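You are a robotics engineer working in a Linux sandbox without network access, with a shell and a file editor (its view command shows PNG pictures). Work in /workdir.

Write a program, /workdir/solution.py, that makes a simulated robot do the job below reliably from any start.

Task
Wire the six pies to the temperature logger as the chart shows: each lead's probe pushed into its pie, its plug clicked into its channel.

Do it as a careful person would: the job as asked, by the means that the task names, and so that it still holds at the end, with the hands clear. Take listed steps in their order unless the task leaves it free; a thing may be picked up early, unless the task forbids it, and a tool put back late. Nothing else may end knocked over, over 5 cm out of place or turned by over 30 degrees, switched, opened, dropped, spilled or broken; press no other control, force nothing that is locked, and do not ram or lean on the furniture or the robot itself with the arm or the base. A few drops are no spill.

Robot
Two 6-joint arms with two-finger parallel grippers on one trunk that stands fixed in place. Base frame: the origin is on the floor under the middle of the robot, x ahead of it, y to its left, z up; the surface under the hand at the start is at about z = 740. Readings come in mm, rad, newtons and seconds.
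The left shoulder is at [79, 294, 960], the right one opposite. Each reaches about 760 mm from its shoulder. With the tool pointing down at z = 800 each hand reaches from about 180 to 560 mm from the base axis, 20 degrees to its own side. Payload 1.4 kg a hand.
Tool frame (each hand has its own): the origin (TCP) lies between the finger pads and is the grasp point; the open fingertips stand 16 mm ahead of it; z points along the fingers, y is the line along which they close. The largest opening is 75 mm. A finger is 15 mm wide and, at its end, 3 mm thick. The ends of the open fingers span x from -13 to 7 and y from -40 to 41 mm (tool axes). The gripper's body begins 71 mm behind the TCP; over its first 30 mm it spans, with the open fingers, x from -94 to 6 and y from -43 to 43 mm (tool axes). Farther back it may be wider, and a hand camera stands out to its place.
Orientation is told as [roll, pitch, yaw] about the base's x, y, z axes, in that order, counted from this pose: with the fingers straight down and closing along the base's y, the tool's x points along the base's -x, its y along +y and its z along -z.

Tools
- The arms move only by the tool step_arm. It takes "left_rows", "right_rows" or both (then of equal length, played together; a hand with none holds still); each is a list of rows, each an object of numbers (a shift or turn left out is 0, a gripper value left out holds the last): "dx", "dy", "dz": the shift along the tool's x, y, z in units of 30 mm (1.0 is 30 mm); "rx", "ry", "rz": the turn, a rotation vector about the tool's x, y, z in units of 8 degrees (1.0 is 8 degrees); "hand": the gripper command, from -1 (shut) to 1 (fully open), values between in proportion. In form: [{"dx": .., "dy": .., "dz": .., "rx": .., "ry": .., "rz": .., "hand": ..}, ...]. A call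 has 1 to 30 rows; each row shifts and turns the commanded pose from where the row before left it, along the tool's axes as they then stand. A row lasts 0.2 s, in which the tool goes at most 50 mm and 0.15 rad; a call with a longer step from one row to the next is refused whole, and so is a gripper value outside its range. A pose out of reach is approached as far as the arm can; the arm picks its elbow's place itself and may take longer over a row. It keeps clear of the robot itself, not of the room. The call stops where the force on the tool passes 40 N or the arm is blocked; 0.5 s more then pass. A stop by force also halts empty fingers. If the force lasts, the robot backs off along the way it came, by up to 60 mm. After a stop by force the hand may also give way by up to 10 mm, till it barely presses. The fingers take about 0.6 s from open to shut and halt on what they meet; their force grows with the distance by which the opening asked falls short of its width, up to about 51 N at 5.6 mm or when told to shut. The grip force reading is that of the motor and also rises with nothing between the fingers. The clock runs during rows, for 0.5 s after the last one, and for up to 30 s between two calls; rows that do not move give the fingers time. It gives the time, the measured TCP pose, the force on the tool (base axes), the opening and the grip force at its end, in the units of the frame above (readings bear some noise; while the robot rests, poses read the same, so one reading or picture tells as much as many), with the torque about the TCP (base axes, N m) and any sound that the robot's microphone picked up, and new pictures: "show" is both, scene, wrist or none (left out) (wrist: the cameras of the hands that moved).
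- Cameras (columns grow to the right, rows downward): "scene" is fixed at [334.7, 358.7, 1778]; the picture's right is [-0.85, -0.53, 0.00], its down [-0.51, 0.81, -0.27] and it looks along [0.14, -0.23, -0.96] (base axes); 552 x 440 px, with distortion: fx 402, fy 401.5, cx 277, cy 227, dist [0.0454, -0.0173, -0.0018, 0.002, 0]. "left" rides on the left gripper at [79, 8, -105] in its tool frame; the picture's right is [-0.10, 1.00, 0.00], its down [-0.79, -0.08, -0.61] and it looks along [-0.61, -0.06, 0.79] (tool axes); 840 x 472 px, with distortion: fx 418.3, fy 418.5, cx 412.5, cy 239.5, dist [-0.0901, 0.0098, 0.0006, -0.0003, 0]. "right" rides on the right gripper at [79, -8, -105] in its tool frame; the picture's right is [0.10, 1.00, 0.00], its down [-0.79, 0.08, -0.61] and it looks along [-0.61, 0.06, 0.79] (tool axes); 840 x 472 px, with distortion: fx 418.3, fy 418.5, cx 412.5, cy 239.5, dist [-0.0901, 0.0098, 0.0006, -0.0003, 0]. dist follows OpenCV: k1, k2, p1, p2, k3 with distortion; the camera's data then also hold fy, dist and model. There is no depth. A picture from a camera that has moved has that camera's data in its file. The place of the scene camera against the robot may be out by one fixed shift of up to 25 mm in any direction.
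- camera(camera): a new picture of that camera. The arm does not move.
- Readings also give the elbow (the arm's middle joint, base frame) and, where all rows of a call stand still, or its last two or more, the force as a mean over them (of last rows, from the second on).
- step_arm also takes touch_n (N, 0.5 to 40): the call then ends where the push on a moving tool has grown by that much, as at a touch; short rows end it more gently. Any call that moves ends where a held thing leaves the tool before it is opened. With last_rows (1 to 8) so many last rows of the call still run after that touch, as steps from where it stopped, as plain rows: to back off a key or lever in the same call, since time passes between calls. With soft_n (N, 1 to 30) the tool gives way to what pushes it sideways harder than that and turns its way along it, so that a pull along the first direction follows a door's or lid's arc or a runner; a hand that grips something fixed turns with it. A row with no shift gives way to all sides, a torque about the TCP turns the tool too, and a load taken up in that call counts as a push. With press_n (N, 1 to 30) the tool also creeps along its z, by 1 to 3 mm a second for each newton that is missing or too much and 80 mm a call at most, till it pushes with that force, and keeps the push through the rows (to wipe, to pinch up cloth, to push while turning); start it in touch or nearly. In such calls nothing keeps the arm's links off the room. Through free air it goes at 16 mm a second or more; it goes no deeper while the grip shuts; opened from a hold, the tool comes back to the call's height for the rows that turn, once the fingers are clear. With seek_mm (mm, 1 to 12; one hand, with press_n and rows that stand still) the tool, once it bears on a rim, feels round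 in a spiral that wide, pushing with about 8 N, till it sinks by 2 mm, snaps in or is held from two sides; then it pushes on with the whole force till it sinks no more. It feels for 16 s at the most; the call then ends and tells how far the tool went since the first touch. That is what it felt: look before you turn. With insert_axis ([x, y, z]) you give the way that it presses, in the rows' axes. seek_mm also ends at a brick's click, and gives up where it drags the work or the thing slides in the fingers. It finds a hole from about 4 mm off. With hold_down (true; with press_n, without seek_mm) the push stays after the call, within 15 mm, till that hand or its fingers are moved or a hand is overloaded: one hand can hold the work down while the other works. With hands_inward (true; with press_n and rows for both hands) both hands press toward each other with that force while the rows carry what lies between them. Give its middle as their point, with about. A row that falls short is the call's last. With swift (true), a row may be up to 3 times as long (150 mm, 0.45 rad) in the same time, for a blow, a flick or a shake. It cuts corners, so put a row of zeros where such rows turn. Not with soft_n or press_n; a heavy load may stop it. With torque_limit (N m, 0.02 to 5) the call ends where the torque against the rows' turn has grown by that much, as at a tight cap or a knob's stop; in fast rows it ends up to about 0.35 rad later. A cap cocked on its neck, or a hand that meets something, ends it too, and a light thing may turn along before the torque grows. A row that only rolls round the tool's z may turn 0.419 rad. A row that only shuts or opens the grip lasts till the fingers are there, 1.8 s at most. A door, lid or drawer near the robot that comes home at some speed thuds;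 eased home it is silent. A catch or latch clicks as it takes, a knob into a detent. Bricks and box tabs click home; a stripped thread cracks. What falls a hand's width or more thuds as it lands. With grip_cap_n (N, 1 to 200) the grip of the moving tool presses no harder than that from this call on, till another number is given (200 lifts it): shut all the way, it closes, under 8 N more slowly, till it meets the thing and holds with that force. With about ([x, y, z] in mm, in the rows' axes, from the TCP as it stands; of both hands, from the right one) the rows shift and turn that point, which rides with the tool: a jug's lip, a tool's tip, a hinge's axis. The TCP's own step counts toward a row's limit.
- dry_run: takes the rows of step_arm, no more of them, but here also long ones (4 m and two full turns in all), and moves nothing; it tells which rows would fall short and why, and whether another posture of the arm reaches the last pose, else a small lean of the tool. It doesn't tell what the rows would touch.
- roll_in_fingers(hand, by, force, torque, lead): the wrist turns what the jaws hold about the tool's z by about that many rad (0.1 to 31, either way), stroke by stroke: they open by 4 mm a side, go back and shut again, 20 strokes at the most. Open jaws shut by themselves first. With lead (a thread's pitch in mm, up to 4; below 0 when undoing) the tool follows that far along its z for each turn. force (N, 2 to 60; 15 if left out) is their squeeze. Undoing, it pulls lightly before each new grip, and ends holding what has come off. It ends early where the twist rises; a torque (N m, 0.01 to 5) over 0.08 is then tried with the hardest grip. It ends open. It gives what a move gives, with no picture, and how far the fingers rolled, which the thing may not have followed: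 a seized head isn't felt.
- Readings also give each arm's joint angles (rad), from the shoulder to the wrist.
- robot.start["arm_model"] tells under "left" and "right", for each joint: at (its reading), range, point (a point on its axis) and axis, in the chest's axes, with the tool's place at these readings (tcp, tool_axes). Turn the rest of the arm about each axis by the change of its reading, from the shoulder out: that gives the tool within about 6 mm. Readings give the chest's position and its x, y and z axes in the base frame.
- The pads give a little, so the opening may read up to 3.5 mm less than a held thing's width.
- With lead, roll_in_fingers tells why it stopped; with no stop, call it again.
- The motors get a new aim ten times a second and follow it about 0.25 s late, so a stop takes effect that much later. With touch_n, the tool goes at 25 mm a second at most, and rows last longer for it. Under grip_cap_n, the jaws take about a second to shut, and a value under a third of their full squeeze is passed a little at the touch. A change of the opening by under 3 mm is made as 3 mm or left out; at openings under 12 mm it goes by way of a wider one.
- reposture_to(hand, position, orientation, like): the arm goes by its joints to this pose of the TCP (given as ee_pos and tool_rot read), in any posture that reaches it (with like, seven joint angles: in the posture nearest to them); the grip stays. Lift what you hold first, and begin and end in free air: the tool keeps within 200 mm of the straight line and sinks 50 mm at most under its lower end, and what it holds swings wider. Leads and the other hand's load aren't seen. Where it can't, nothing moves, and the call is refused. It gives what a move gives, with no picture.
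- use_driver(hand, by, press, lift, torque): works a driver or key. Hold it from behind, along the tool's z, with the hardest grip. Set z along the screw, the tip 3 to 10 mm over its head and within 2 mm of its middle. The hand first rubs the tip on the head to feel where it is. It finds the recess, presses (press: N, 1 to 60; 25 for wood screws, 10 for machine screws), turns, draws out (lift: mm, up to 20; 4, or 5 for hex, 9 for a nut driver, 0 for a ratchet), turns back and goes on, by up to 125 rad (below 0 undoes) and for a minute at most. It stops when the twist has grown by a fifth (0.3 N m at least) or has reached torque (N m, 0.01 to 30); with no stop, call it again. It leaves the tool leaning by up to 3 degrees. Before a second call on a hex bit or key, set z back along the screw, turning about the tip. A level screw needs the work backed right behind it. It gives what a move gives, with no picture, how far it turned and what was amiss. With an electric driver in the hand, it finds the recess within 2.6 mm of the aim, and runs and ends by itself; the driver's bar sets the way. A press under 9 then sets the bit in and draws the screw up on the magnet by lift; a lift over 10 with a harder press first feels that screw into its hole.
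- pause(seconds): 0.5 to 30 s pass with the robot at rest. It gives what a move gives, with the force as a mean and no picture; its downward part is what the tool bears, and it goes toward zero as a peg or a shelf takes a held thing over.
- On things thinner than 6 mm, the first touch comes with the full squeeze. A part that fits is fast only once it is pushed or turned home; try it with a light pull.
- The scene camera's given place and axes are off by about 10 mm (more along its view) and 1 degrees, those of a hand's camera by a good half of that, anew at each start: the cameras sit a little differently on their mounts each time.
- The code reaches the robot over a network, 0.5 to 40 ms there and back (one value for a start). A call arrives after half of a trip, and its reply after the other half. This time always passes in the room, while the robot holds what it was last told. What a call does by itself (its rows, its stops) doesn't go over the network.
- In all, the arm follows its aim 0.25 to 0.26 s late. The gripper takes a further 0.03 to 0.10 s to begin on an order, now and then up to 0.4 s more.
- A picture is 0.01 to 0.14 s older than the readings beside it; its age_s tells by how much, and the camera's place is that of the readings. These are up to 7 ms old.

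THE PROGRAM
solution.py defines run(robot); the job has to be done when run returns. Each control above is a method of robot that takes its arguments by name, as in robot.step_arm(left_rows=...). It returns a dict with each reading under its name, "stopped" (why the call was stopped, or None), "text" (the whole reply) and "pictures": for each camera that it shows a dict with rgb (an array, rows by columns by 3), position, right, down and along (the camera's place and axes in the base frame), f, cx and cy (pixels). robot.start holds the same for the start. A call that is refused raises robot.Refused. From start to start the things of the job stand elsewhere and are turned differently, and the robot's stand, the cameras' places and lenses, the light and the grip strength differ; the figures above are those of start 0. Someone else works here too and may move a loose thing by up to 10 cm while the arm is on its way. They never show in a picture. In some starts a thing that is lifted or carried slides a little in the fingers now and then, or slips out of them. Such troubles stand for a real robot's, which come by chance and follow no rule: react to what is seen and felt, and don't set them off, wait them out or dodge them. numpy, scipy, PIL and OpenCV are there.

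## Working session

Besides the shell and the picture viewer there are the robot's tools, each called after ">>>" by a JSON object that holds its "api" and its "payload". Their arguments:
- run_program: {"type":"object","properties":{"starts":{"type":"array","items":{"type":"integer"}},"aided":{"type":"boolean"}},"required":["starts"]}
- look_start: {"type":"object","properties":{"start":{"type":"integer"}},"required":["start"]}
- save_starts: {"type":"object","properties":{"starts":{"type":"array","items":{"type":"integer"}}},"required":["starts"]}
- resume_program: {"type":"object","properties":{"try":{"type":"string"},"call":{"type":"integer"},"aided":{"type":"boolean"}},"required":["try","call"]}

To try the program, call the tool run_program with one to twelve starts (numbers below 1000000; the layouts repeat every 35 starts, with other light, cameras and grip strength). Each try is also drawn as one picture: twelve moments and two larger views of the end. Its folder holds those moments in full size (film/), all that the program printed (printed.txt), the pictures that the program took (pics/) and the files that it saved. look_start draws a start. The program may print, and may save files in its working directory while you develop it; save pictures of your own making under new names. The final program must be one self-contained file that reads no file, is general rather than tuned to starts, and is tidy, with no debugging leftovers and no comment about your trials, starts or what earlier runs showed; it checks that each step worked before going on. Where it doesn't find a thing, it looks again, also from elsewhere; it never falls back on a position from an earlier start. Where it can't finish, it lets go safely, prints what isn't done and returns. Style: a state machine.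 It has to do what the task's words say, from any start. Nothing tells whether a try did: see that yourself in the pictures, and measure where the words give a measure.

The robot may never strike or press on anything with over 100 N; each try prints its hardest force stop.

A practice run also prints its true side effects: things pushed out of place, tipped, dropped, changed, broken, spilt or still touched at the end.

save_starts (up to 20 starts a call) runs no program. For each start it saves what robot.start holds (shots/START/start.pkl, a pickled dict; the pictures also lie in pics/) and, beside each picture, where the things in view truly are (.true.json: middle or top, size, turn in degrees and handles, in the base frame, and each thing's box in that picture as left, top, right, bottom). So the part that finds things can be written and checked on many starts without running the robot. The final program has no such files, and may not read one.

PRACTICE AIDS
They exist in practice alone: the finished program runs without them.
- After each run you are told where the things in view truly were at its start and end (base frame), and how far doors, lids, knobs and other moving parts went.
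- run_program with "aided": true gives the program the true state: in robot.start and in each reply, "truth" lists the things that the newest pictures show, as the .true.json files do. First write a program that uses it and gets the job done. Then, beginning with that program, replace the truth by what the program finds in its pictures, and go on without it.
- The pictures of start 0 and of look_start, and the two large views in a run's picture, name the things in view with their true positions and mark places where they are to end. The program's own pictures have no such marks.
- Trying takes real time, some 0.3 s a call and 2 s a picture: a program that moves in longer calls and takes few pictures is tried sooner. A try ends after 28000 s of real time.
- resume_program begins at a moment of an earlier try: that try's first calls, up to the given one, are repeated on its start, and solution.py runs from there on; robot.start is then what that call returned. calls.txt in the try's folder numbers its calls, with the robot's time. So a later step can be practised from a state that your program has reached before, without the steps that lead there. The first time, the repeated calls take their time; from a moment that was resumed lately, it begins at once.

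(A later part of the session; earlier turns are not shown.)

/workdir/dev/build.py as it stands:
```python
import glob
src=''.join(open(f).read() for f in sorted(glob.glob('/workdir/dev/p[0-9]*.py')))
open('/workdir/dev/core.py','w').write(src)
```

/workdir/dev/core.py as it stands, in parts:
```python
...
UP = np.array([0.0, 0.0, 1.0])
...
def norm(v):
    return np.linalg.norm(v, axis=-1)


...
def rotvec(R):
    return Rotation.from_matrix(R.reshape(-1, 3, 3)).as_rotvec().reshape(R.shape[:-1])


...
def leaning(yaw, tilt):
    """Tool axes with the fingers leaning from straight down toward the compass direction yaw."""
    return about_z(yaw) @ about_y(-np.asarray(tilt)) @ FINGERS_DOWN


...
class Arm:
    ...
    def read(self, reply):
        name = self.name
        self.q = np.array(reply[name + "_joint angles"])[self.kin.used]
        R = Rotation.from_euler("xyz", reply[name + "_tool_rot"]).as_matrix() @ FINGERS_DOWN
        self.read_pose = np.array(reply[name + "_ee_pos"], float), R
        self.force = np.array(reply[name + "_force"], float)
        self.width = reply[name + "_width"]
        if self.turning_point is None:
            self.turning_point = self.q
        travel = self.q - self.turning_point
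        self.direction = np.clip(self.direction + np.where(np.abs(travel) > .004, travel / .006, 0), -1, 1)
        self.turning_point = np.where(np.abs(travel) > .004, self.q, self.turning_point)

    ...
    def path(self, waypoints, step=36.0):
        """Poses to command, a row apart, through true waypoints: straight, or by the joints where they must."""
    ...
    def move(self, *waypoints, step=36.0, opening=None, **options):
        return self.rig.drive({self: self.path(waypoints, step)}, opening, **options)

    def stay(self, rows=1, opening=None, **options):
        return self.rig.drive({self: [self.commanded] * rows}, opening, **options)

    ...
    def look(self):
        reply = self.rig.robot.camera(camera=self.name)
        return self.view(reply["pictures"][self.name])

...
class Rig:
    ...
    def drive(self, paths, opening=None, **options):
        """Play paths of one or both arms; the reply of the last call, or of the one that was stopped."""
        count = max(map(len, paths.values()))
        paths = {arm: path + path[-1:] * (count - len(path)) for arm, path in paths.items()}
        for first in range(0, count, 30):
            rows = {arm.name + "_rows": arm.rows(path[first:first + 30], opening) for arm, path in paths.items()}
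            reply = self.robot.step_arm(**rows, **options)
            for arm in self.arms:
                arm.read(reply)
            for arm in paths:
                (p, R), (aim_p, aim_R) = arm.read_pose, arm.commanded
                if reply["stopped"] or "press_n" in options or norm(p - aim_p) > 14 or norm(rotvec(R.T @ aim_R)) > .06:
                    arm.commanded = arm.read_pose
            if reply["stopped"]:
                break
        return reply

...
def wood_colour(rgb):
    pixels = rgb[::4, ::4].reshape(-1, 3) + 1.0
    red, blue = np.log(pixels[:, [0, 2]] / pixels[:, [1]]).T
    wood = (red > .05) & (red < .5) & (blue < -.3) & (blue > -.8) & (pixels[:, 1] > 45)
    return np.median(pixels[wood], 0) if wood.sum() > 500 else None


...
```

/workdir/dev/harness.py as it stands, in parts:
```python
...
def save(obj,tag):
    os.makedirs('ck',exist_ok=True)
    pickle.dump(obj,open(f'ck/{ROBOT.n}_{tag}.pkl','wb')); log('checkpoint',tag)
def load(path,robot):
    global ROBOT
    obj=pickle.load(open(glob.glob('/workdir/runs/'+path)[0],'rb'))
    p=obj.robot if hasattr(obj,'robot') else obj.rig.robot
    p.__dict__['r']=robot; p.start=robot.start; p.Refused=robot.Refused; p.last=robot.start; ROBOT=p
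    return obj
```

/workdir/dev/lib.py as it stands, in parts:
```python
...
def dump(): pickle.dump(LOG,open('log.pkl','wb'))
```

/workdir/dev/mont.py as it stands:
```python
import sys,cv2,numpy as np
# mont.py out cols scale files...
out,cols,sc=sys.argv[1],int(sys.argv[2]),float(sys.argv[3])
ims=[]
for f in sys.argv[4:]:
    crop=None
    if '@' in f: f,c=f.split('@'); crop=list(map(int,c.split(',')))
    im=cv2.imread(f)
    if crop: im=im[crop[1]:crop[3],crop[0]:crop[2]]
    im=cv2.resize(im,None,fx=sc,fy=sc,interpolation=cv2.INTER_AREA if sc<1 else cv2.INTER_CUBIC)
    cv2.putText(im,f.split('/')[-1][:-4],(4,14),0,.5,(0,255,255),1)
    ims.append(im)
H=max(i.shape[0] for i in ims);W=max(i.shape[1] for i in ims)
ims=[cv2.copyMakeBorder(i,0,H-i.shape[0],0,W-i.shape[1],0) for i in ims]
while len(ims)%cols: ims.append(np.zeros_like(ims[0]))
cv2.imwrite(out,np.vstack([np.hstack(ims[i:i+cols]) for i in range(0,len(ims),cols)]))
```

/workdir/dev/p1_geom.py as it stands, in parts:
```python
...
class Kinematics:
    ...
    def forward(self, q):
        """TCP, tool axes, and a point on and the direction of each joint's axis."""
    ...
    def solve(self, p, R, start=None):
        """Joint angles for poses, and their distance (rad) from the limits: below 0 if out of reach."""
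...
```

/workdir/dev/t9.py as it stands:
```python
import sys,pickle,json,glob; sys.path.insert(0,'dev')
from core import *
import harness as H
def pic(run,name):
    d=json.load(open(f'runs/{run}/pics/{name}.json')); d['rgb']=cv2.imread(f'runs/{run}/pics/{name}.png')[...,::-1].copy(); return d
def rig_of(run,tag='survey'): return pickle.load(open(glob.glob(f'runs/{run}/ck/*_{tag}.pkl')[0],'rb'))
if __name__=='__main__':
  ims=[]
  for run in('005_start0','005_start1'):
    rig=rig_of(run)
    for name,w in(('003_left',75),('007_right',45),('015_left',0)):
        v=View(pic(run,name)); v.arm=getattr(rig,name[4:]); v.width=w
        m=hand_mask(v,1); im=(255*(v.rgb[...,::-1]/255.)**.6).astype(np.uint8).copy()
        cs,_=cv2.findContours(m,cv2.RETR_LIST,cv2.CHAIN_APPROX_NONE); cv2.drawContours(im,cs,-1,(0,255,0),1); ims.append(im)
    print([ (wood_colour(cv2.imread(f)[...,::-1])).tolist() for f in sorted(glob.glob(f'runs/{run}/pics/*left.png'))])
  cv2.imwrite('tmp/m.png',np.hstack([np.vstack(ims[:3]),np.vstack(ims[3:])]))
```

View /workdir/tmp/m.png

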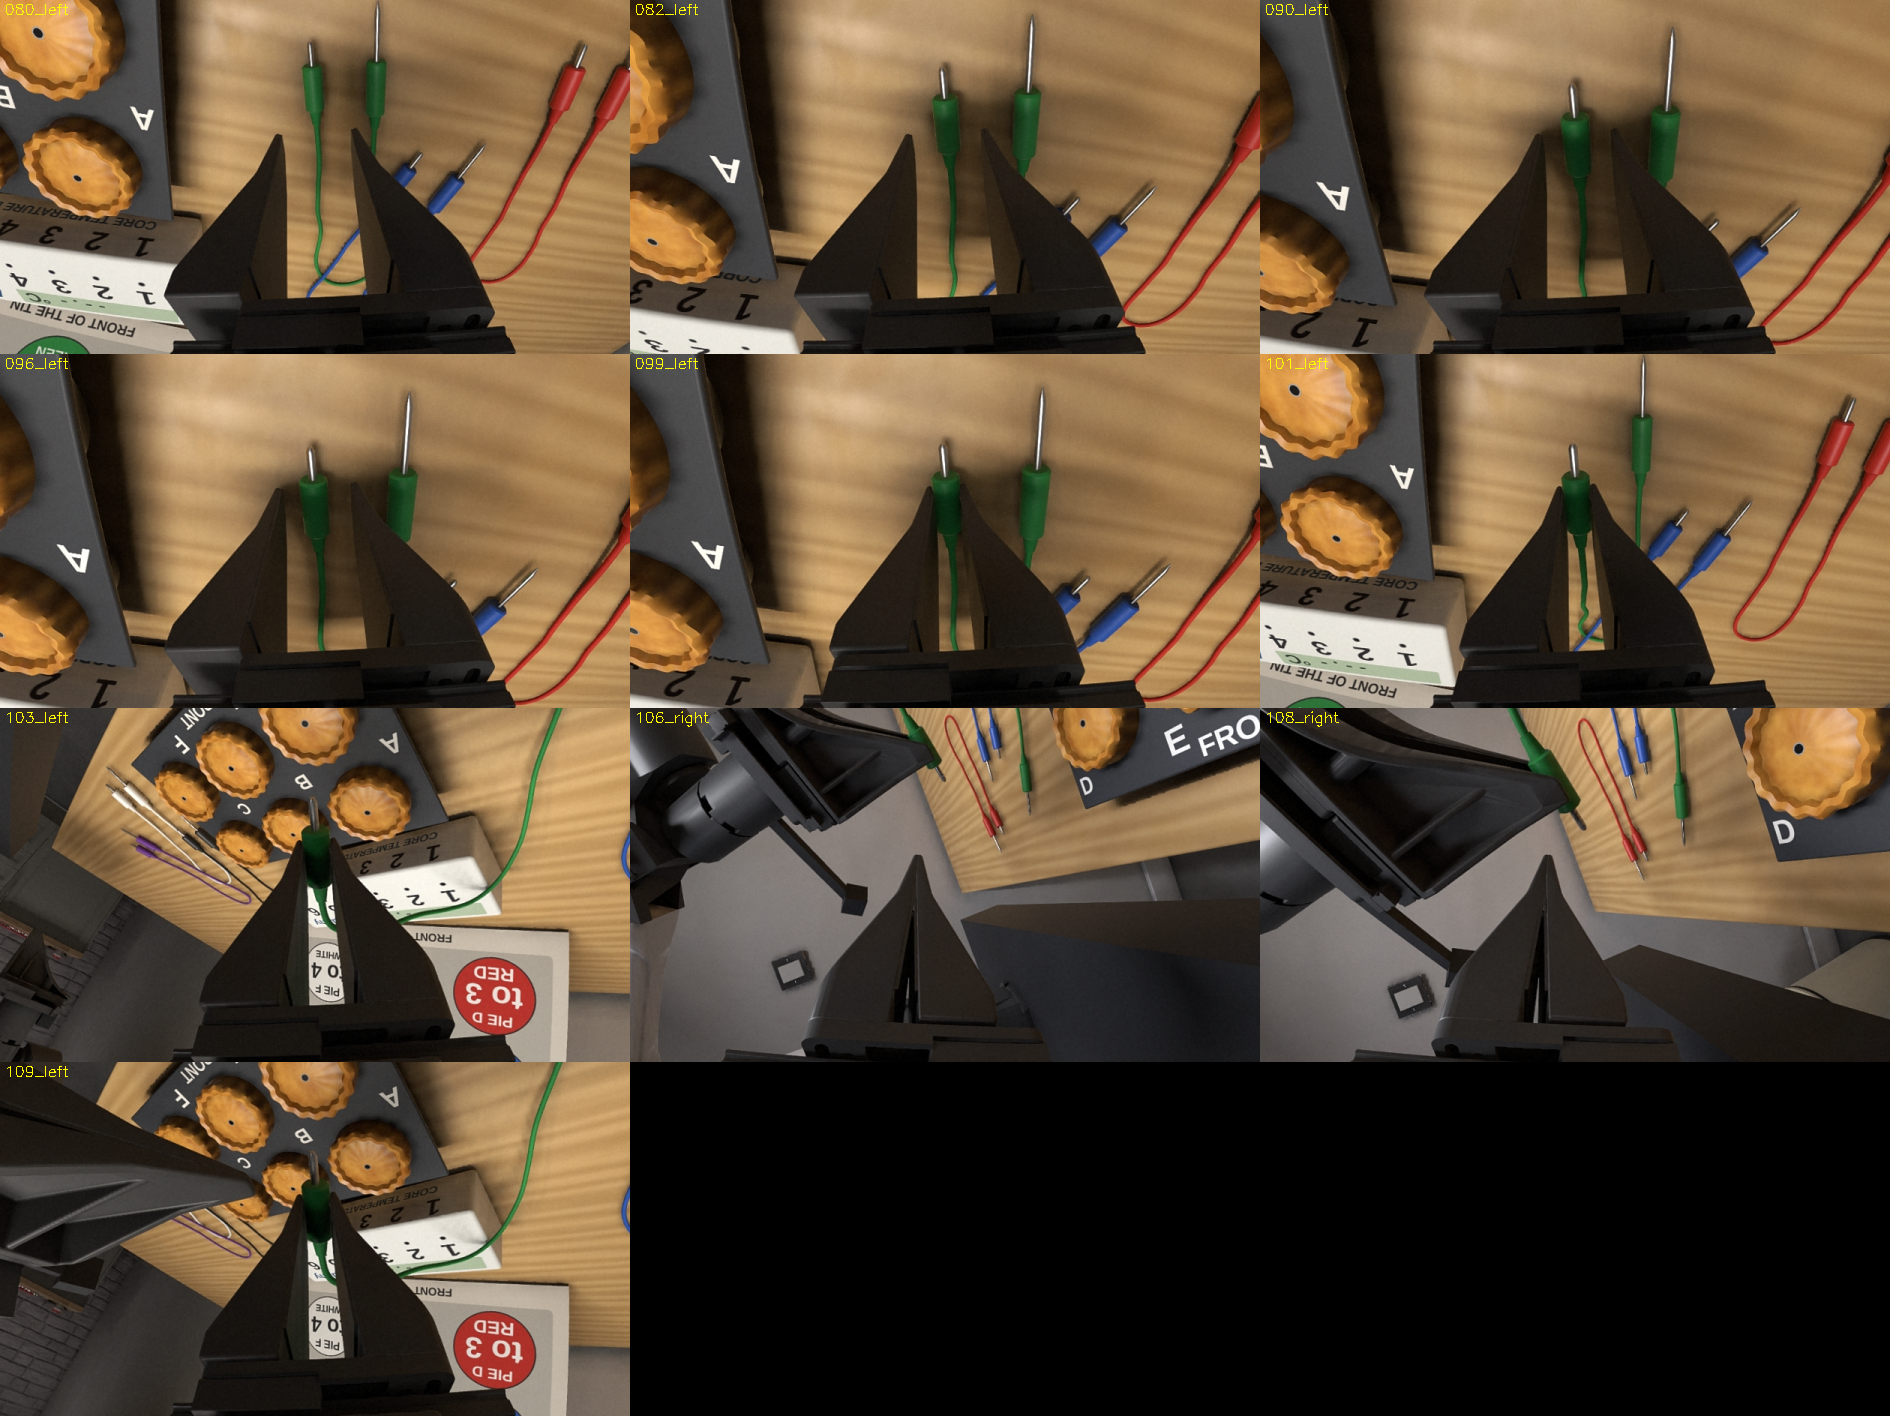

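```bash
cd /workdir; cat > solution.py <<'E'
import sys; sys.path.insert(0,'/workdir/dev')
from core import *
import harness as H, time
def see(arm):
    v=arm.look(); v.wood=wood_colour(v.rgb); return v
def run(robot):
    rig=H.load('006_start1/ck/*_met.pkl',robot)
    G,T=rig.left,rig.right
    b=np.radians(35); n=np.array([-np.cos(b),0,np.sin(b)]); z=np.array([0,1.,0]); RT=np.c_[n,np.cross(z,n),z]
    pg,Rg=G.pose
    def pusher(beta,back=0,L=24,r=3,up=0):
        b=np.radians(beta); c=np.array([-2,0,12])+L*np.array([np.sin(b),0,np.cos(b)])-r*np.array([-np.cos(b),0,np.sin(b)])
        return pg+Rg@(c-RT@[6-up,0,8+back]),Rg@RT
    T.move(pusher(115,0)); see(T); see(G)
    G.stay(1,opening=0,grip_cap_n=5)
    for beta in (90,70,50,35):
        T.move(pusher(beta)); see(T); see(G)
    T.move(pusher(50),pusher(50,40))
    G.stay(1,opening=0,grip_cap_n=200)
    T.move(pusher(50,60,up=50)); see(T); see(G)
    H.save(rig,'piv')
E
true
```

```text
(no output)
```

>>> {"api": "resume_program", "payload": {"try": "006_start1", "call": 94}}

```text
start 1: the program ran to its end; ended at 98 s after 21 calls; force stops 0; side effects: lg green lead plug is still touched; lg green lead is still touched; picture: runs/007_start1/film.png
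truly, at the start (base frame, mm): red lead middle [410.0, 470.0, 743.0]; red probe middle [275.0, 465.0, 746.0], turned -80.0 degrees; red plug middle [288.0, 429.0, 746.0], turned -80.0 degrees; blue lead middle [503.0, 339.0, 744.0]; blue probe middle [375.0, 387.0, 746.0], turned -102.0 degrees; blue plug middle [378.0, 345.0, 746.0], turned -106.0 degrees; green lead middle [436.0, 317.0, 743.0]; green probe middle [303.0, 304.0, 746.0], turned -76.0 degrees; green plug middle [317.0, 269.0, 746.0], turned -76.0 degrees; black lead middle [473.0, -164.0, 743.0]; black probe middle [342.0, -135.0, 746.0], turned -94.0 degrees; black plug middle [345.0, -173.0, 746.0], turned -94.0 degrees; white lead middle [365.0, -208.0, 743.0]; white probe middle [238.0, -164.0, 746.0], turned -101.0 degrees; white plug middle [237.0, -203.0, 746.0], turned -101.0 degrees; purple lead middle [431.0, -257.0, 744.0]
truly, at the end (base frame, mm): red lead middle [410.0, 470.0, 743.0]; red probe middle [275.0, 465.0, 746.0], turned -80.0 degrees; red plug middle [288.0, 429.0, 746.0], turned -80.0 degrees; blue lead middle [503.0, 335.0, 743.0]; blue probe middle [375.0, 387.0, 746.0], turned -102.0 degrees; blue plug middle [378.0, 341.0, 746.0], turned -110.0 degrees; green lead middle [408.0, 205.0, 826.0]; green probe middle [300.0, 315.0, 746.0], turned -126.0 degrees; green plug middle [317.0, 172.0, 890.0], turned -142.0 degrees; black lead middle [473.0, -164.0, 743.0]; black probe middle [342.0, -135.0, 746.0], turned -94.0 degrees; black plug middle [345.0, -173.0, 746.0], turned -94.0 degrees; white lead middle [365.0, -208.0, 743.0]; white probe middle [238.0, -164.0, 746.0], turned -101.0 degrees; white plug middle [237.0, -203.0, 746.0], turned -101.0 degrees; purple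 lead middle [431.0, -257.0, 744.0]
```

```bash
cd /workdir; R=runs/007_start1; cat $R/log.txt; grep -v camera $R/trace.txt | cut -c1-220 ; python3 dev/mont.py tmp/m.png 4 1 $(ls $R/pics/*.png | grep -v scene | tail -12 | sed 's/$/@200,0,660,330/')
```

```text
[115 98] checkpoint piv
95 90.1 step_arm {'right_rows': 1} [297.1, 191.9, 905.5] F[-0.7, 0.4, 3.0] w0.0 g42.5
98 91.4 step_arm {'left_rows': 1, 'grip_cap_n': 5} [312.0, 177.2, 909.2] F[1.0, -0.5, -0.8] w11.2 g7.1
99 92.1 step_arm {'right_rows': 1} [294.3, 191.4, 897.2] F[-1.3, -3.1, 2.4] w0.0 g42.2
102 92.9 step_arm {'right_rows': 1} [295.4, 190.0, 896.3] F[1.2, 3.2, 1.1] w0.0 g42.5
105 93.7 step_arm {'right_rows': 1} [296.5, 188.6, 895.7] F[-1.7, 0.8, 1.8] w0.0 g42.5
108 94.5 step_arm {'right_rows': 1} [299.4, 185.5, 891.3] F[0.5, 3.1, 3.9] w0.0 g42.2
111 96.1 step_arm {'right_rows': 3} [278.7, 134.4, 864.6] F[0.8, 1.2, -0.3] w0.0 g41.8
112 97.3 step_arm {'left_rows': 1, 'grip_cap_n': 200} [313.2, 175.5, 909.9] F[0.2, 0.5, -1.2] w10.4 g54.8
113 98.3 step_arm {'right_rows': 2} [299.8, 100.7, 883.2] F[0.0, 4.3, -2.3] w0.0 g42.6
```

View /workdir/tmp/m.png

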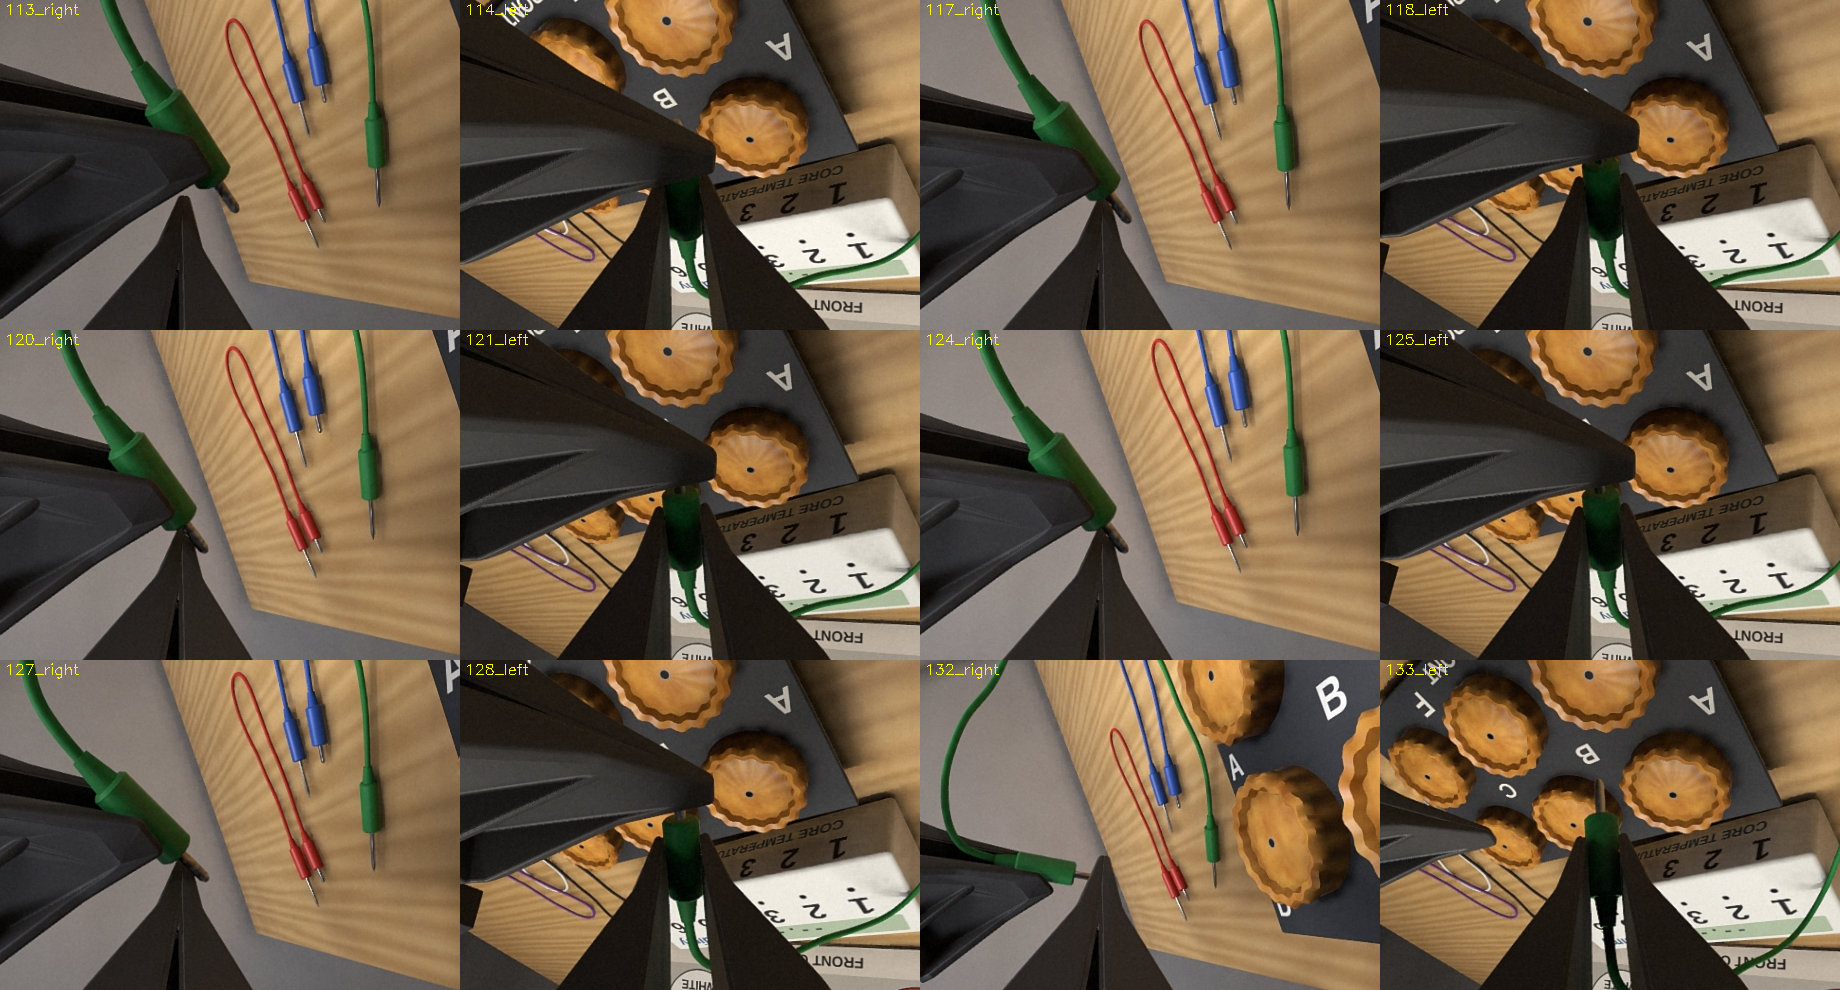

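```bash
cd /workdir; python3 - <<'E'
s=open('dev/p2_arm.py').read()
s=s.replace('''                (p, R), (aim_p, aim_R) = arm.read_pose, arm.commanded
                if reply["stopped"] or "press_n" in options or norm(p - aim_p) > 14 or norm(rotvec(R.T @ aim_R)) > .06:
''','''                if reply["stopped"] or "press_n" in options:
''')
s=s.replace('''        self.width = reply[name + "_width"]
''','''        self.torque = np.array(reply[name + "_ft_torque"], float)
        self.width = reply[name + "_width"]
''')
open('dev/p2_arm.py','w').write(s)
E
python3 dev/build.py; cat > solution.py <<'E'
import sys; sys.path.insert(0,'/workdir/dev')
from core import *
import harness as H, time, pickle
def run(robot):
    rig=H.load('005_start1/ck/*_survey.pkl',robot)
    A=rig.right; D=[]
    def rec(tag,r): D.append(dict(tag=tag,cmd=A.commanded,pose=A.read_pose,true=A.pose,q=A.q,F=A.force,T=A.torque,stopped=r['stopped'],text=r['text']))
    for p,yaw,tilt in(([400,-420,760],-10,35),([330,-420,760],-50,10)):
        R=leaning(yaw,tilt); p=np.array(p,float)
        rec('free',A.move((p+[0,0,40],R),opening=0))
        for d in ([0,0,20],[5,0,20],[10,0,20],[5,0,20],[0,0,20],[0,5,20],[0,10,20],[0,0,20],[0,0,10],[0,0,0]):
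            rec('free',A.move((p+d,R)))
        base=A.commanded
        for d in (-5,-10,-15,-20,-25,-30,-40,-50):
            rec('press',rig.drive({A:[(base[0]+[0,0,d],base[1])]*3}))
            if D[-1]['stopped']: break
        rec('free',A.move((p+[0,0,30],R)))
        rec('free',A.stay(3))
        rec('touch',A.move((p+[0,0,-40],R),touch_n=4))
        rec('after',A.stay(3))
        rec('free',A.move((p+[0,0,30],R)))
        rec('free',A.move((p+[0,0,0],R)))
        rec('press_n',A.stay(3,press_n=15,insert_axis=list(map(float,-UP@A.commanded[1]))))
        rec('after',A.stay(3))
        rec('free',A.move((p+[0,0,60],R)))
    pickle.dump(D,open('D.pkl','wb'))
E
true
```

```text
(no output)
```

>>> {"api": "resume_program", "payload": {"try": "005_start1", "call": 65}}

```text
start 1: the program ran to its end; ended at 120 s after 54 calls; force stops 2, the hardest at 46 N; side effects: none; picture: runs/008_start1/film.png
truly, at the start (base frame, mm): red lead middle [410.0, 470.0, 743.0]; red probe middle [275.0, 465.0, 746.0], turned -80.0 degrees; red plug middle [288.0, 429.0, 746.0], turned -80.0 degrees; blue lead middle [503.0, 339.0, 744.0]; blue probe middle [375.0, 387.0, 746.0], turned -102.0 degrees; blue plug middle [378.0, 345.0, 746.0], turned -106.0 degrees; green lead middle [436.0, 317.0, 743.0]; green probe middle [303.0, 304.0, 746.0], turned -76.0 degrees; green plug middle [317.0, 269.0, 746.0], turned -76.0 degrees; black lead middle [473.0, -164.0, 743.0]; black probe middle [342.0, -135.0, 746.0], turned -94.0 degrees; black plug middle [345.0, -173.0, 746.0], turned -94.0 degrees; white lead middle [365.0, -208.0, 743.0]; white probe middle [238.0, -164.0, 746.0], turned -101.0 degrees; white plug middle [237.0, -203.0,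 746.0], turned -101.0 degrees; purple lead middle [431.0, -257.0, 744.0]
truly, at the end (base frame, mm): red lead middle [410.0, 470.0, 743.0]; red probe middle [275.0, 465.0, 746.0], turned -80.0 degrees; red plug middle [288.0, 429.0, 746.0], turned -80.0 degrees; blue lead middle [503.0, 339.0, 744.0]; blue probe middle [375.0, 387.0, 746.0], turned -102.0 degrees; blue plug middle [378.0, 345.0, 746.0], turned -106.0 degrees; green lead middle [436.0, 317.0, 743.0]; green probe middle [303.0, 304.0, 746.0], turned -76.0 degrees; green plug middle [317.0, 269.0, 746.0], turned -76.0 degrees; black lead middle [473.0, -164.0, 743.0]; black probe middle [342.0, -135.0, 746.0], turned -94.0 degrees; black plug middle [345.0, -173.0, 746.0], turned -94.0 degrees; white lead middle [365.0, -208.0, 743.0]; white probe middle [238.0, -164.0, 746.0], turned -101.0 degrees; white plug middle [237.0, -203.0, 746.0], turned -101.0 degrees; purple lead middle [431.0, -257.0, 744.0]
```

```bash
cd /workdir; cat > dev/t13.py <<'E'
import sys,time; sys.path.insert(0,'dev')
from t9 import *
rig=rig_of('005_start1'); A=rig.right
D=pickle.load(open(sys.argv[1]+'/D.pkl','rb'))
X=[];Y=[]
for d in D:
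    qc,_=A.kin.solve(*d['cmd'],d['q']); q,_=A.kin.solve(*d['pose'],d['q'])
    p,R,P,Ax=A.kin.forward(d['q']); Jt=np.c_[np.cross(Ax,(p-P)/1000),Ax]
    tau=Jt@np.r_[d['F'],d['T']]
    X.append(qc-q);Y.append(tau)
    print(d['tag'],d['true'][0],'lag',d['pose'][0]-d['cmd'][0],'F',d['F'],'dq',np.degrees(qc-q),'tau',np.round(tau*10),d['stopped'] or '')
X=np.array(X);Y=np.array(Y); ok=np.array([d['tag'] in('press',) and not d['stopped'] for d in D])
print([np.polyfit(X[ok,k],Y[ok,k],1).round(2).tolist() for k in range(6)])
print(A.kin.points,A.kin.axes,A.kin.tcp,A.kin.tool)
print([d['text'][-200:] for d in D if d['tag'] in('press_n','touch')])
E
python3 dev/t13.py runs/008_start1
```

```text
free [ 400.1 -419.6  802.2] lag [0.2 0.4 2.3] F [ 0.  -1.4  1. ] dq [-0.3  0.5  0.1 -0.4 -0.4  0.3] tau [-5. -3. -4. -1.  2. -0.] 
free [ 399.8 -419.9  781.7] lag [-0.2  0.1  1.8] F [-2.3  1.3  3. ] dq [-0.2  0.4  0.1 -0.6 -0.4  0.3] tau [ 1. -4.  5.  4. -1.  0.] 
free [ 402.8 -419.8  779.8] lag [-2.5 -0.2 -0.2] F [ 1.7 -0.5 -2. ] dq [ 0.1  0.3 -0.3 -0.1 -0.1  0.1] tau [ 1.  4. -3. -2.  1. -1.] 
free [ 409.5 -419.7  780.5] lag [-0.5  0.3  0.4] F [-2.6  1.   1.4] dq [-0.   0.2 -0.3  0.2 -0.   0.1] tau [-0. -0.  8.  5.  0.  0.] 
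free [ 404.5 -419.   778.5] lag [-0.5  1.4 -1.7] F [ 3.3 -0.8 -0.5] dq [-0.2 -0.3  0.1 -0.2 -0.1 -0.2] tau [  1.  -5. -13.  -7.  -0.  -0.] 
free [ 399.  -418.   777.9] lag [-0.9  2.2 -2.1] F [ 3.6 -1.7 -1.2] dq [-0.3 -0.3  0.1 -0.4 -0.1 -0.2] tau [ -1.  -2. -13.  -7.   1.  -1.] 
free [ 398.3 -414.3  777.9] lag [-1.7  0.9 -2.1] F [ 1.2 -0.5 -0.3] dq [ 0.  -0.3  0.1 -0.4  0.2 -0. ] tau [ 0. -1. -4. -2. -0. -0.] 
free [ 399.6 -408.4  777.5] lag [-0.4  1.8 -2.6] F [ 1.5 -1.3  0.9] dq [-0.1 -0.5  0.2 -0.2  0.2 -0.1] tau [ -2.  -6. -10.  -5.   1.  -1.] 
free [ 398.7 -417.5  779. ] lag [-1.2  2.6 -1.1] F [ 0.2  1.5 -1.2] dq [-0.3  0.  -0.3  0.1 -0.2 -0.3] tau [ 5.  4.  4.  1. -2.  1.] 
free [ 400.9 -418.6  770.9] lag [1.  1.4 0.9] F [ 2.2 -2.1 -0.7] dq [-0.3  0.2  0.1 -0.1 -0.2 -0.3] tau [ -4.  -2. -10.  -5.   2.  -1.] 
free [ 399.7 -418.6  761. ] lag [-0.3  1.5  1. ] F [0.  0.9 1.4] dq [-0.2  0.3 -0.2 -0.2 -0.  -0.1] tau [ 3. -3. -1.  0. -1.  0.] 
press [ 400.  -418.7  755.3] lag [-0.1  1.4  0.2] F [-0.5 -0.2  0.8] dq [-0.2  0.1 -0.  -0.2 -0.1 -0.3] tau [-1. -2.  0.  0.  1. -0.] 
press [ 400.6 -418.8  754.2] lag [0.5 1.3 4. ] F [-3.7  0.1  6. ] dq [-0.3  0.9  0.1 -0.9 -0.2 -0.3] tau [ -5. -13.   2.   2.   1.   0.] 
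press [ 400.6 -418.9  753.8] lag [0.5 1.2 8.6] F [-6.   2.8 12.1] dq [-0.3  1.9  0.1 -2.1 -0.2 -0.3] tau [  1. -28.   2.   3.  -1.   0.] 
press [ 400.5 -419.1  753.3] lag [ 0.3  1.  13.1] F [-10.9   3.7  21.1] dq [-0.2  3.  -0.1 -2.7 -0.1 -0.2] tau [ -2. -48.   4.   6.  -0.   0.] 
press [ 400.5 -419.2  753. ] lag [ 0.3  1.  17.8] F [-12.4   4.2  25.2] dq [-0.1  4.1 -0.1 -3.9  0.  -0.2] tau [ -3. -58.   2.   5.  -0.   0.] 
press [ 400.6 -418.8  752.5] lag [ 0.4  1.4 22.2] F [-16.4   5.9  31.7] dq [-0.2  5.2 -0.1 -4.8  0.  -0.2] tau [ -3. -71.   8.   9.  -1.   1.] 
press [ 397.2 -418.   754.1] lag [0. 0. 0.] F [-1.6  0.6  5.3] dq [0. 0. 0. 0. 0. 0.] tau [ -0. -13.  -3.   0.   0.   0.] stopped in row 2 (right hand): the force on the tool passed its limit at 46 N (the readings are from after the stop); the commanded pose is now the measured one
free [ 401.5 -419.   783.8] lag [ 1.3  0.9 -6.4] F [ 0.6 -1.1  0.6] dq [-0.3 -1.4 -0.2  1.7 -0.3 -0.3] tau [-3. -3. -5. -2.  1. -0.] 
free [ 401.3 -419.7  784. ] lag [ 1.1  0.2 -6.2] F [ 0.6 -0.1 -0.4] dq [-0.2 -1.4 -0.2  1.7 -0.2 -0.2] tau [ 0.  0. -1. -1. -0.  0.] 
touch [ 403.1 -420.6  754.3] lag [0. 0. 0.] F [ 0.7 -0.2  1.5] dq [0. 0. 0. 0. 0. 0.] tau [ 0. -6. -6. -3. -0. -0.] stopped in row 2 (right hand): the force on the tool changed by as much as was asked; the commanded pose now lies on the row's line, as far along as the tool got
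after [ 403.1 -420.6  754.3] lag [0. 0. 0.] F [0.  0.6 0.8] dq [0. 0. 0. 0. 0. 0.] tau [ 2. -2. -0.  0. -1.  0.] 
free [ 398.1 -419.3  786.8] lag [-2.   0.8 -3.3] F [ 1.  -0.4 -2.1] dq [-0.1 -0.4 -0.2  0.2 -0.2 -0.1] tau [ 0.  4.  0. -1. -0. -0.] 
free [ 400.3 -420.   761.7] lag [ 0.3 -0.   1.6] F [ 0.8 -0.2  2.4] dq [ 0.2  0.3  0.  -0.2  0.4  0.2] tau [ 0. -9. -8. -3. -0.  0.] 
press_n [ 400.4 -421.   753.5] lag [0. 0. 0.] F [-6.3  1.9 13.4] dq [0. 0. 0. 0. 0. 0.] tau [ -2. -32.  -1.   1.   1.  -0.] 
after [ 400.4 -420.9  753.6] lag [0.  0.1 0. ] F [-6.3  1.7 14.1] dq [-0.  0. -0.  0. -0. -0.] tau [ -3. -34.  -2.   1.   1.   0.] 
free [ 399.2 -419.6  808. ] lag [ -1.1   0.3 -12.4] F [-1.   0.1 -1.3] dq [ 0.  -2.1 -0.8  2.6  0.   0.2] tau [-1.  5.  7.  3.  0. -0.] 
free [ 329.9 -418.8  789.7] lag [ -0.2   1.4 -10.6] F [-0.8  0.  -0.6] dq [-0.2 -1.5 -1.   2.4  0.1 -0. ] tau [-1.  2.  4.  1.  0. -1.] 
free [ 331.1 -419.3  771. ] lag [ 0.9  0.8 -9.3] F [-0.8  0.4  1.5] dq [-0.2 -1.6 -0.4  2.   0.1  0.1] tau [-0. -2.  2.  3. -0.  0.] 
free [ 334.2 -418.8  769.5] lag [ -1.1   0.9 -10.9] F [-1.2  0.5  1.2] dq [ 0.1 -1.7 -0.9  2.4  0.2 -0. ] tau [-1. -1.  4.  3.  0.  0.] 
free [ 339.7 -420.   769.8] lag [ -0.5   0.3 -10.5] F [-3.9  1.7  0.9] dq [ 0.  -1.8 -0.5  2.1  0.  -0.1] tau [-1.  5. 16. 10. -0. -1.] 
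free [ 334.6 -418.3  768. ] lag [ -0.3   2.2 -12.3] F [ 2.1 -0.4 -0.4] dq [-0.3 -2.4 -0.2  1.8  0.  -0.4] tau [ 2. -3. -8. -5. -1.  1.] 
free [ 329.7 -417.8  768. ] lag [  0.    2.2 -12.1] F [ 1.4 -0.4 -0.4] dq [-0.3 -2.4 -0.2  1.8  0.  -0.4] tau [ 1. -1. -5. -3. -0.  0.] 
free [ 328.4 -414.4  768. ] lag [ -1.5   0.7 -12.1] F [ 1.4 -1.4 -0.7] dq [ 0.  -2.4 -0.2  1.7  0.  -0.1] tau [-2. -2. -7. -5.  1. -0.] 
free [ 328.5 -409.7  767.7] lag [ -1.3   0.4 -12.5] F [ 2.8 -1.4 -1.8] dq [ 0.1 -2.5 -0.1  1.8  0.1  0. ] tau [ -0.  -1. -10.  -8.  -0.   1.] 
free [ 327.9 -418.4  768.7] lag [ -1.9   1.6 -11.5] F [-0.4  2.4  0.4] dq [-0.1 -2.  -0.6  2.  -0.  -0.2] tau [ 5.  2.  6.  4. -3.  1.] 
free [ 330.4 -419.6  760.9] lag [ 0.2  0.6 -9.4] F [-1.   0.6  1.1] dq [-0.2 -1.9 -0.1  1.5 -0.1 -0.2] tau [ 0. -0.  4.  3. -0. -0.] 
free [ 330.9 -419.1  752.5] lag [ 0.8  0.9 -7.7] F [ 0.5 -1.   6.4] dq [-0.3 -1.6  0.   1.3 -0.3 -0.3] tau [ -2. -19. -13.  -1.   0.  -0.] 
press [ 330.8 -419.6  752.5] lag [ 0.6  0.4 -2.7] F [-2.1  1.   7.3] dq [-0.2 -0.7  0.2  0.3 -0.1 -0.2] tau [ -0. -16.  -1.   6.  -1.  -0.] 
press [ 330.7 -419.5  752.1] lag [0.6 0.5 2. ] F [-4.1  1.1 11.1] dq [-0.2  0.2  0.4 -0.8 -0.2 -0.3] tau [ -3. -22.   1.  11.   1.  -1.] 
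press [ 330.8 -419.5  752. ] lag [0.6 0.5 6.8] F [-3.7  2.8 16.9] dq [-0.2  1.   0.6 -1.9 -0.2 -0.3] tau [  2. -37.  -6.  13.  -2.  -0.] 
press [ 330.8 -419.5  751.7] lag [ 0.6  0.5 11.5] F [-4.5  2.2 20.9] dq [-0.2  1.9  0.7 -2.9 -0.1 -0.2] tau [ -0. -46.  -9.  14.  -0.  -1.] 
press [ 330.8 -419.7  751.5] lag [ 0.6  0.4 16.3] F [-6.8  2.6 26.8] dq [-0.2  2.9  0.8 -3.9 -0.1 -0.2] tau [ -3. -57.  -8.  21.   0.  -2.] 
press [ 330.3 -419.6  750. ] lag [ 0.2  0.4 19.9] F [-5.9  3.1 30.7] dq [-0.1  3.3  1.3 -5.3 -0.1 -0.1] tau [ -1. -69. -16.  20.  -2.  -0.] 
press [ 328.2 -417.7  754. ] lag [0. 0. 0.] F [ 1.1 -0.1  2.1] dq [0. 0. 0. 0. 0. 0.] tau [ 1. -7. -6. -1. -1.  0.] stopped in row 3 (right hand): the force on the tool passed its limit at 42 N (the readings are from after the stop); the commanded pose is now the measured one
free [ 331.6 -421.2  782.2] lag [ 1.3 -1.  -8.2] F [ 3.9 -1.3 -0.9] dq [ 0.1 -1.1 -0.8  2.5 -0.  -0. ] tau [  2.  -4. -15. -10.  -1.   1.] 
free [ 331.5 -421.3  782. ] lag [ 1.2 -1.1 -8.3] F [ 0.8  0.4 -1.5] dq [ 0.1 -1.1 -0.8  2.6 -0.   0.1] tau [ 2.  3.  0. -2. -1.  1.] 
touch [ 331.7 -420.9  753.1] lag [0. 0. 0.] F [ 0.3 -1.3  2.8] dq [0. 0. 0. 0. 0. 0.] tau [-3. -9. -7. -1.  1. -0.] stopped in row 2 (right hand): the force on the tool changed by as much as was asked; the commanded pose now lies on the row's line, as far along as the tool got
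after [ 331.7 -420.9  753.1] lag [0. 0. 0.] F [0.6 0.1 2.3] dq [0. 0. 0. 0. 0. 0.] tau [ 1. -7. -5. -1. -1.  0.] 
free [ 328.5 -419.9  788.1] lag [-1.7  0.  -1.9] F [-0.7  0.6 -2.4] dq [ 0.1 -0.3 -0.2  0.2 -0.1  0. ] tau [ 1.  7.  7.  1. -0.  0.] 
free [ 331.  -420.4  762.1] lag [ 0.9 -0.8  2.2] F [-0.4  0.3  1.6] dq [ 0.   0.3  0.3 -0.5 -0.1  0.1] tau [ 0. -3.  0.  2.  0. -0.] 
press_n [ 331.4 -420.6  752.2] lag [0. 0. 0.] F [-1.3  0.8  8.5] dq [0. 0. 0. 0. 0. 0.] tau [ -0. -19.  -5.   5.  -0.   0.] 
after [ 331.2 -420.9  752.4] lag [-0.2 -0.3  0.2] F [-0.1  0.1  9. ] dq [ 0.1  0.1 -0.1  0.   0.1  0.1] tau [  0. -24. -12.   2.  -1.  -0.] 
free [ 328.5 -420.2  809.1] lag [ -1.7  -0.1 -11.1] F [ 2.7 -0.3 -1. ] dq [ 0.2 -1.5 -1.1  2.3 -0.   0.1] tau [ 2. -2. -9. -8. -2.  1.] 
[[-0.44, -0.15], [-66.72, -1.56], [-81.44, 0.29], [-13.27, 0.36], [-5.66, -0.04], [-13.69, -0.07]]
[[  59.8 -300.1  919.2]
 [  73.6 -285.6  960.1]
 [ 140.9 -214.9 1205.4]
 [ 314.7  -32.5 1218.8]
 [ 342.    -3.9 1144.8]
 [ 315.   -32.6 1109.5]] [[ 0.   0.   1. ]
 [-0.7  0.7  0. ]
 [-0.7  0.7  0. ]
 [-0.7  0.7  0. ]
 [-0.7 -0.7 -0. ]
 [ 0.  -0.  -1. ]] [271.6 -33.1 978.3] [[-1. -0.  0.]
 [-0.  1. -0.]
 [-0. -0. -1.]]
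["]\nstops so far: 1, the hardest at 46 N\nstopped in row 2 (right hand): the force on the tool changed by as much as was asked; the commanded pose now lies on the row's line, as far along as the tool got", "allow a turn about the tool's z of: [2.443, -1.92]\nchest position: [-0.4, 0.1, 959.9]\nchest axes: [[1.0, 0.0, 0.0003], [0.0, 1.0, -0.0002], [-0.0003, 0.0002, 1.0]]\nstops so far: 1, the hardest at 46 N", "]\nstops so far: 2, the hardest at 46 N\nstopped in row 2 (right hand): the force on the tool changed by as much as was asked; the commanded pose now lies on the row's line, as far along as the tool got", "low a turn about the tool's z of: [1.745, -2.618]\nchest position: [-0.2, -0.0, 959.9]\nchest axes: [[1.0, 0.0, 0.0001], [0.0, 1.0, -0.0001], [-0.0001, 0.0001, 1.0]]\nstops so far: 2, the hardest at 46 N"]
```

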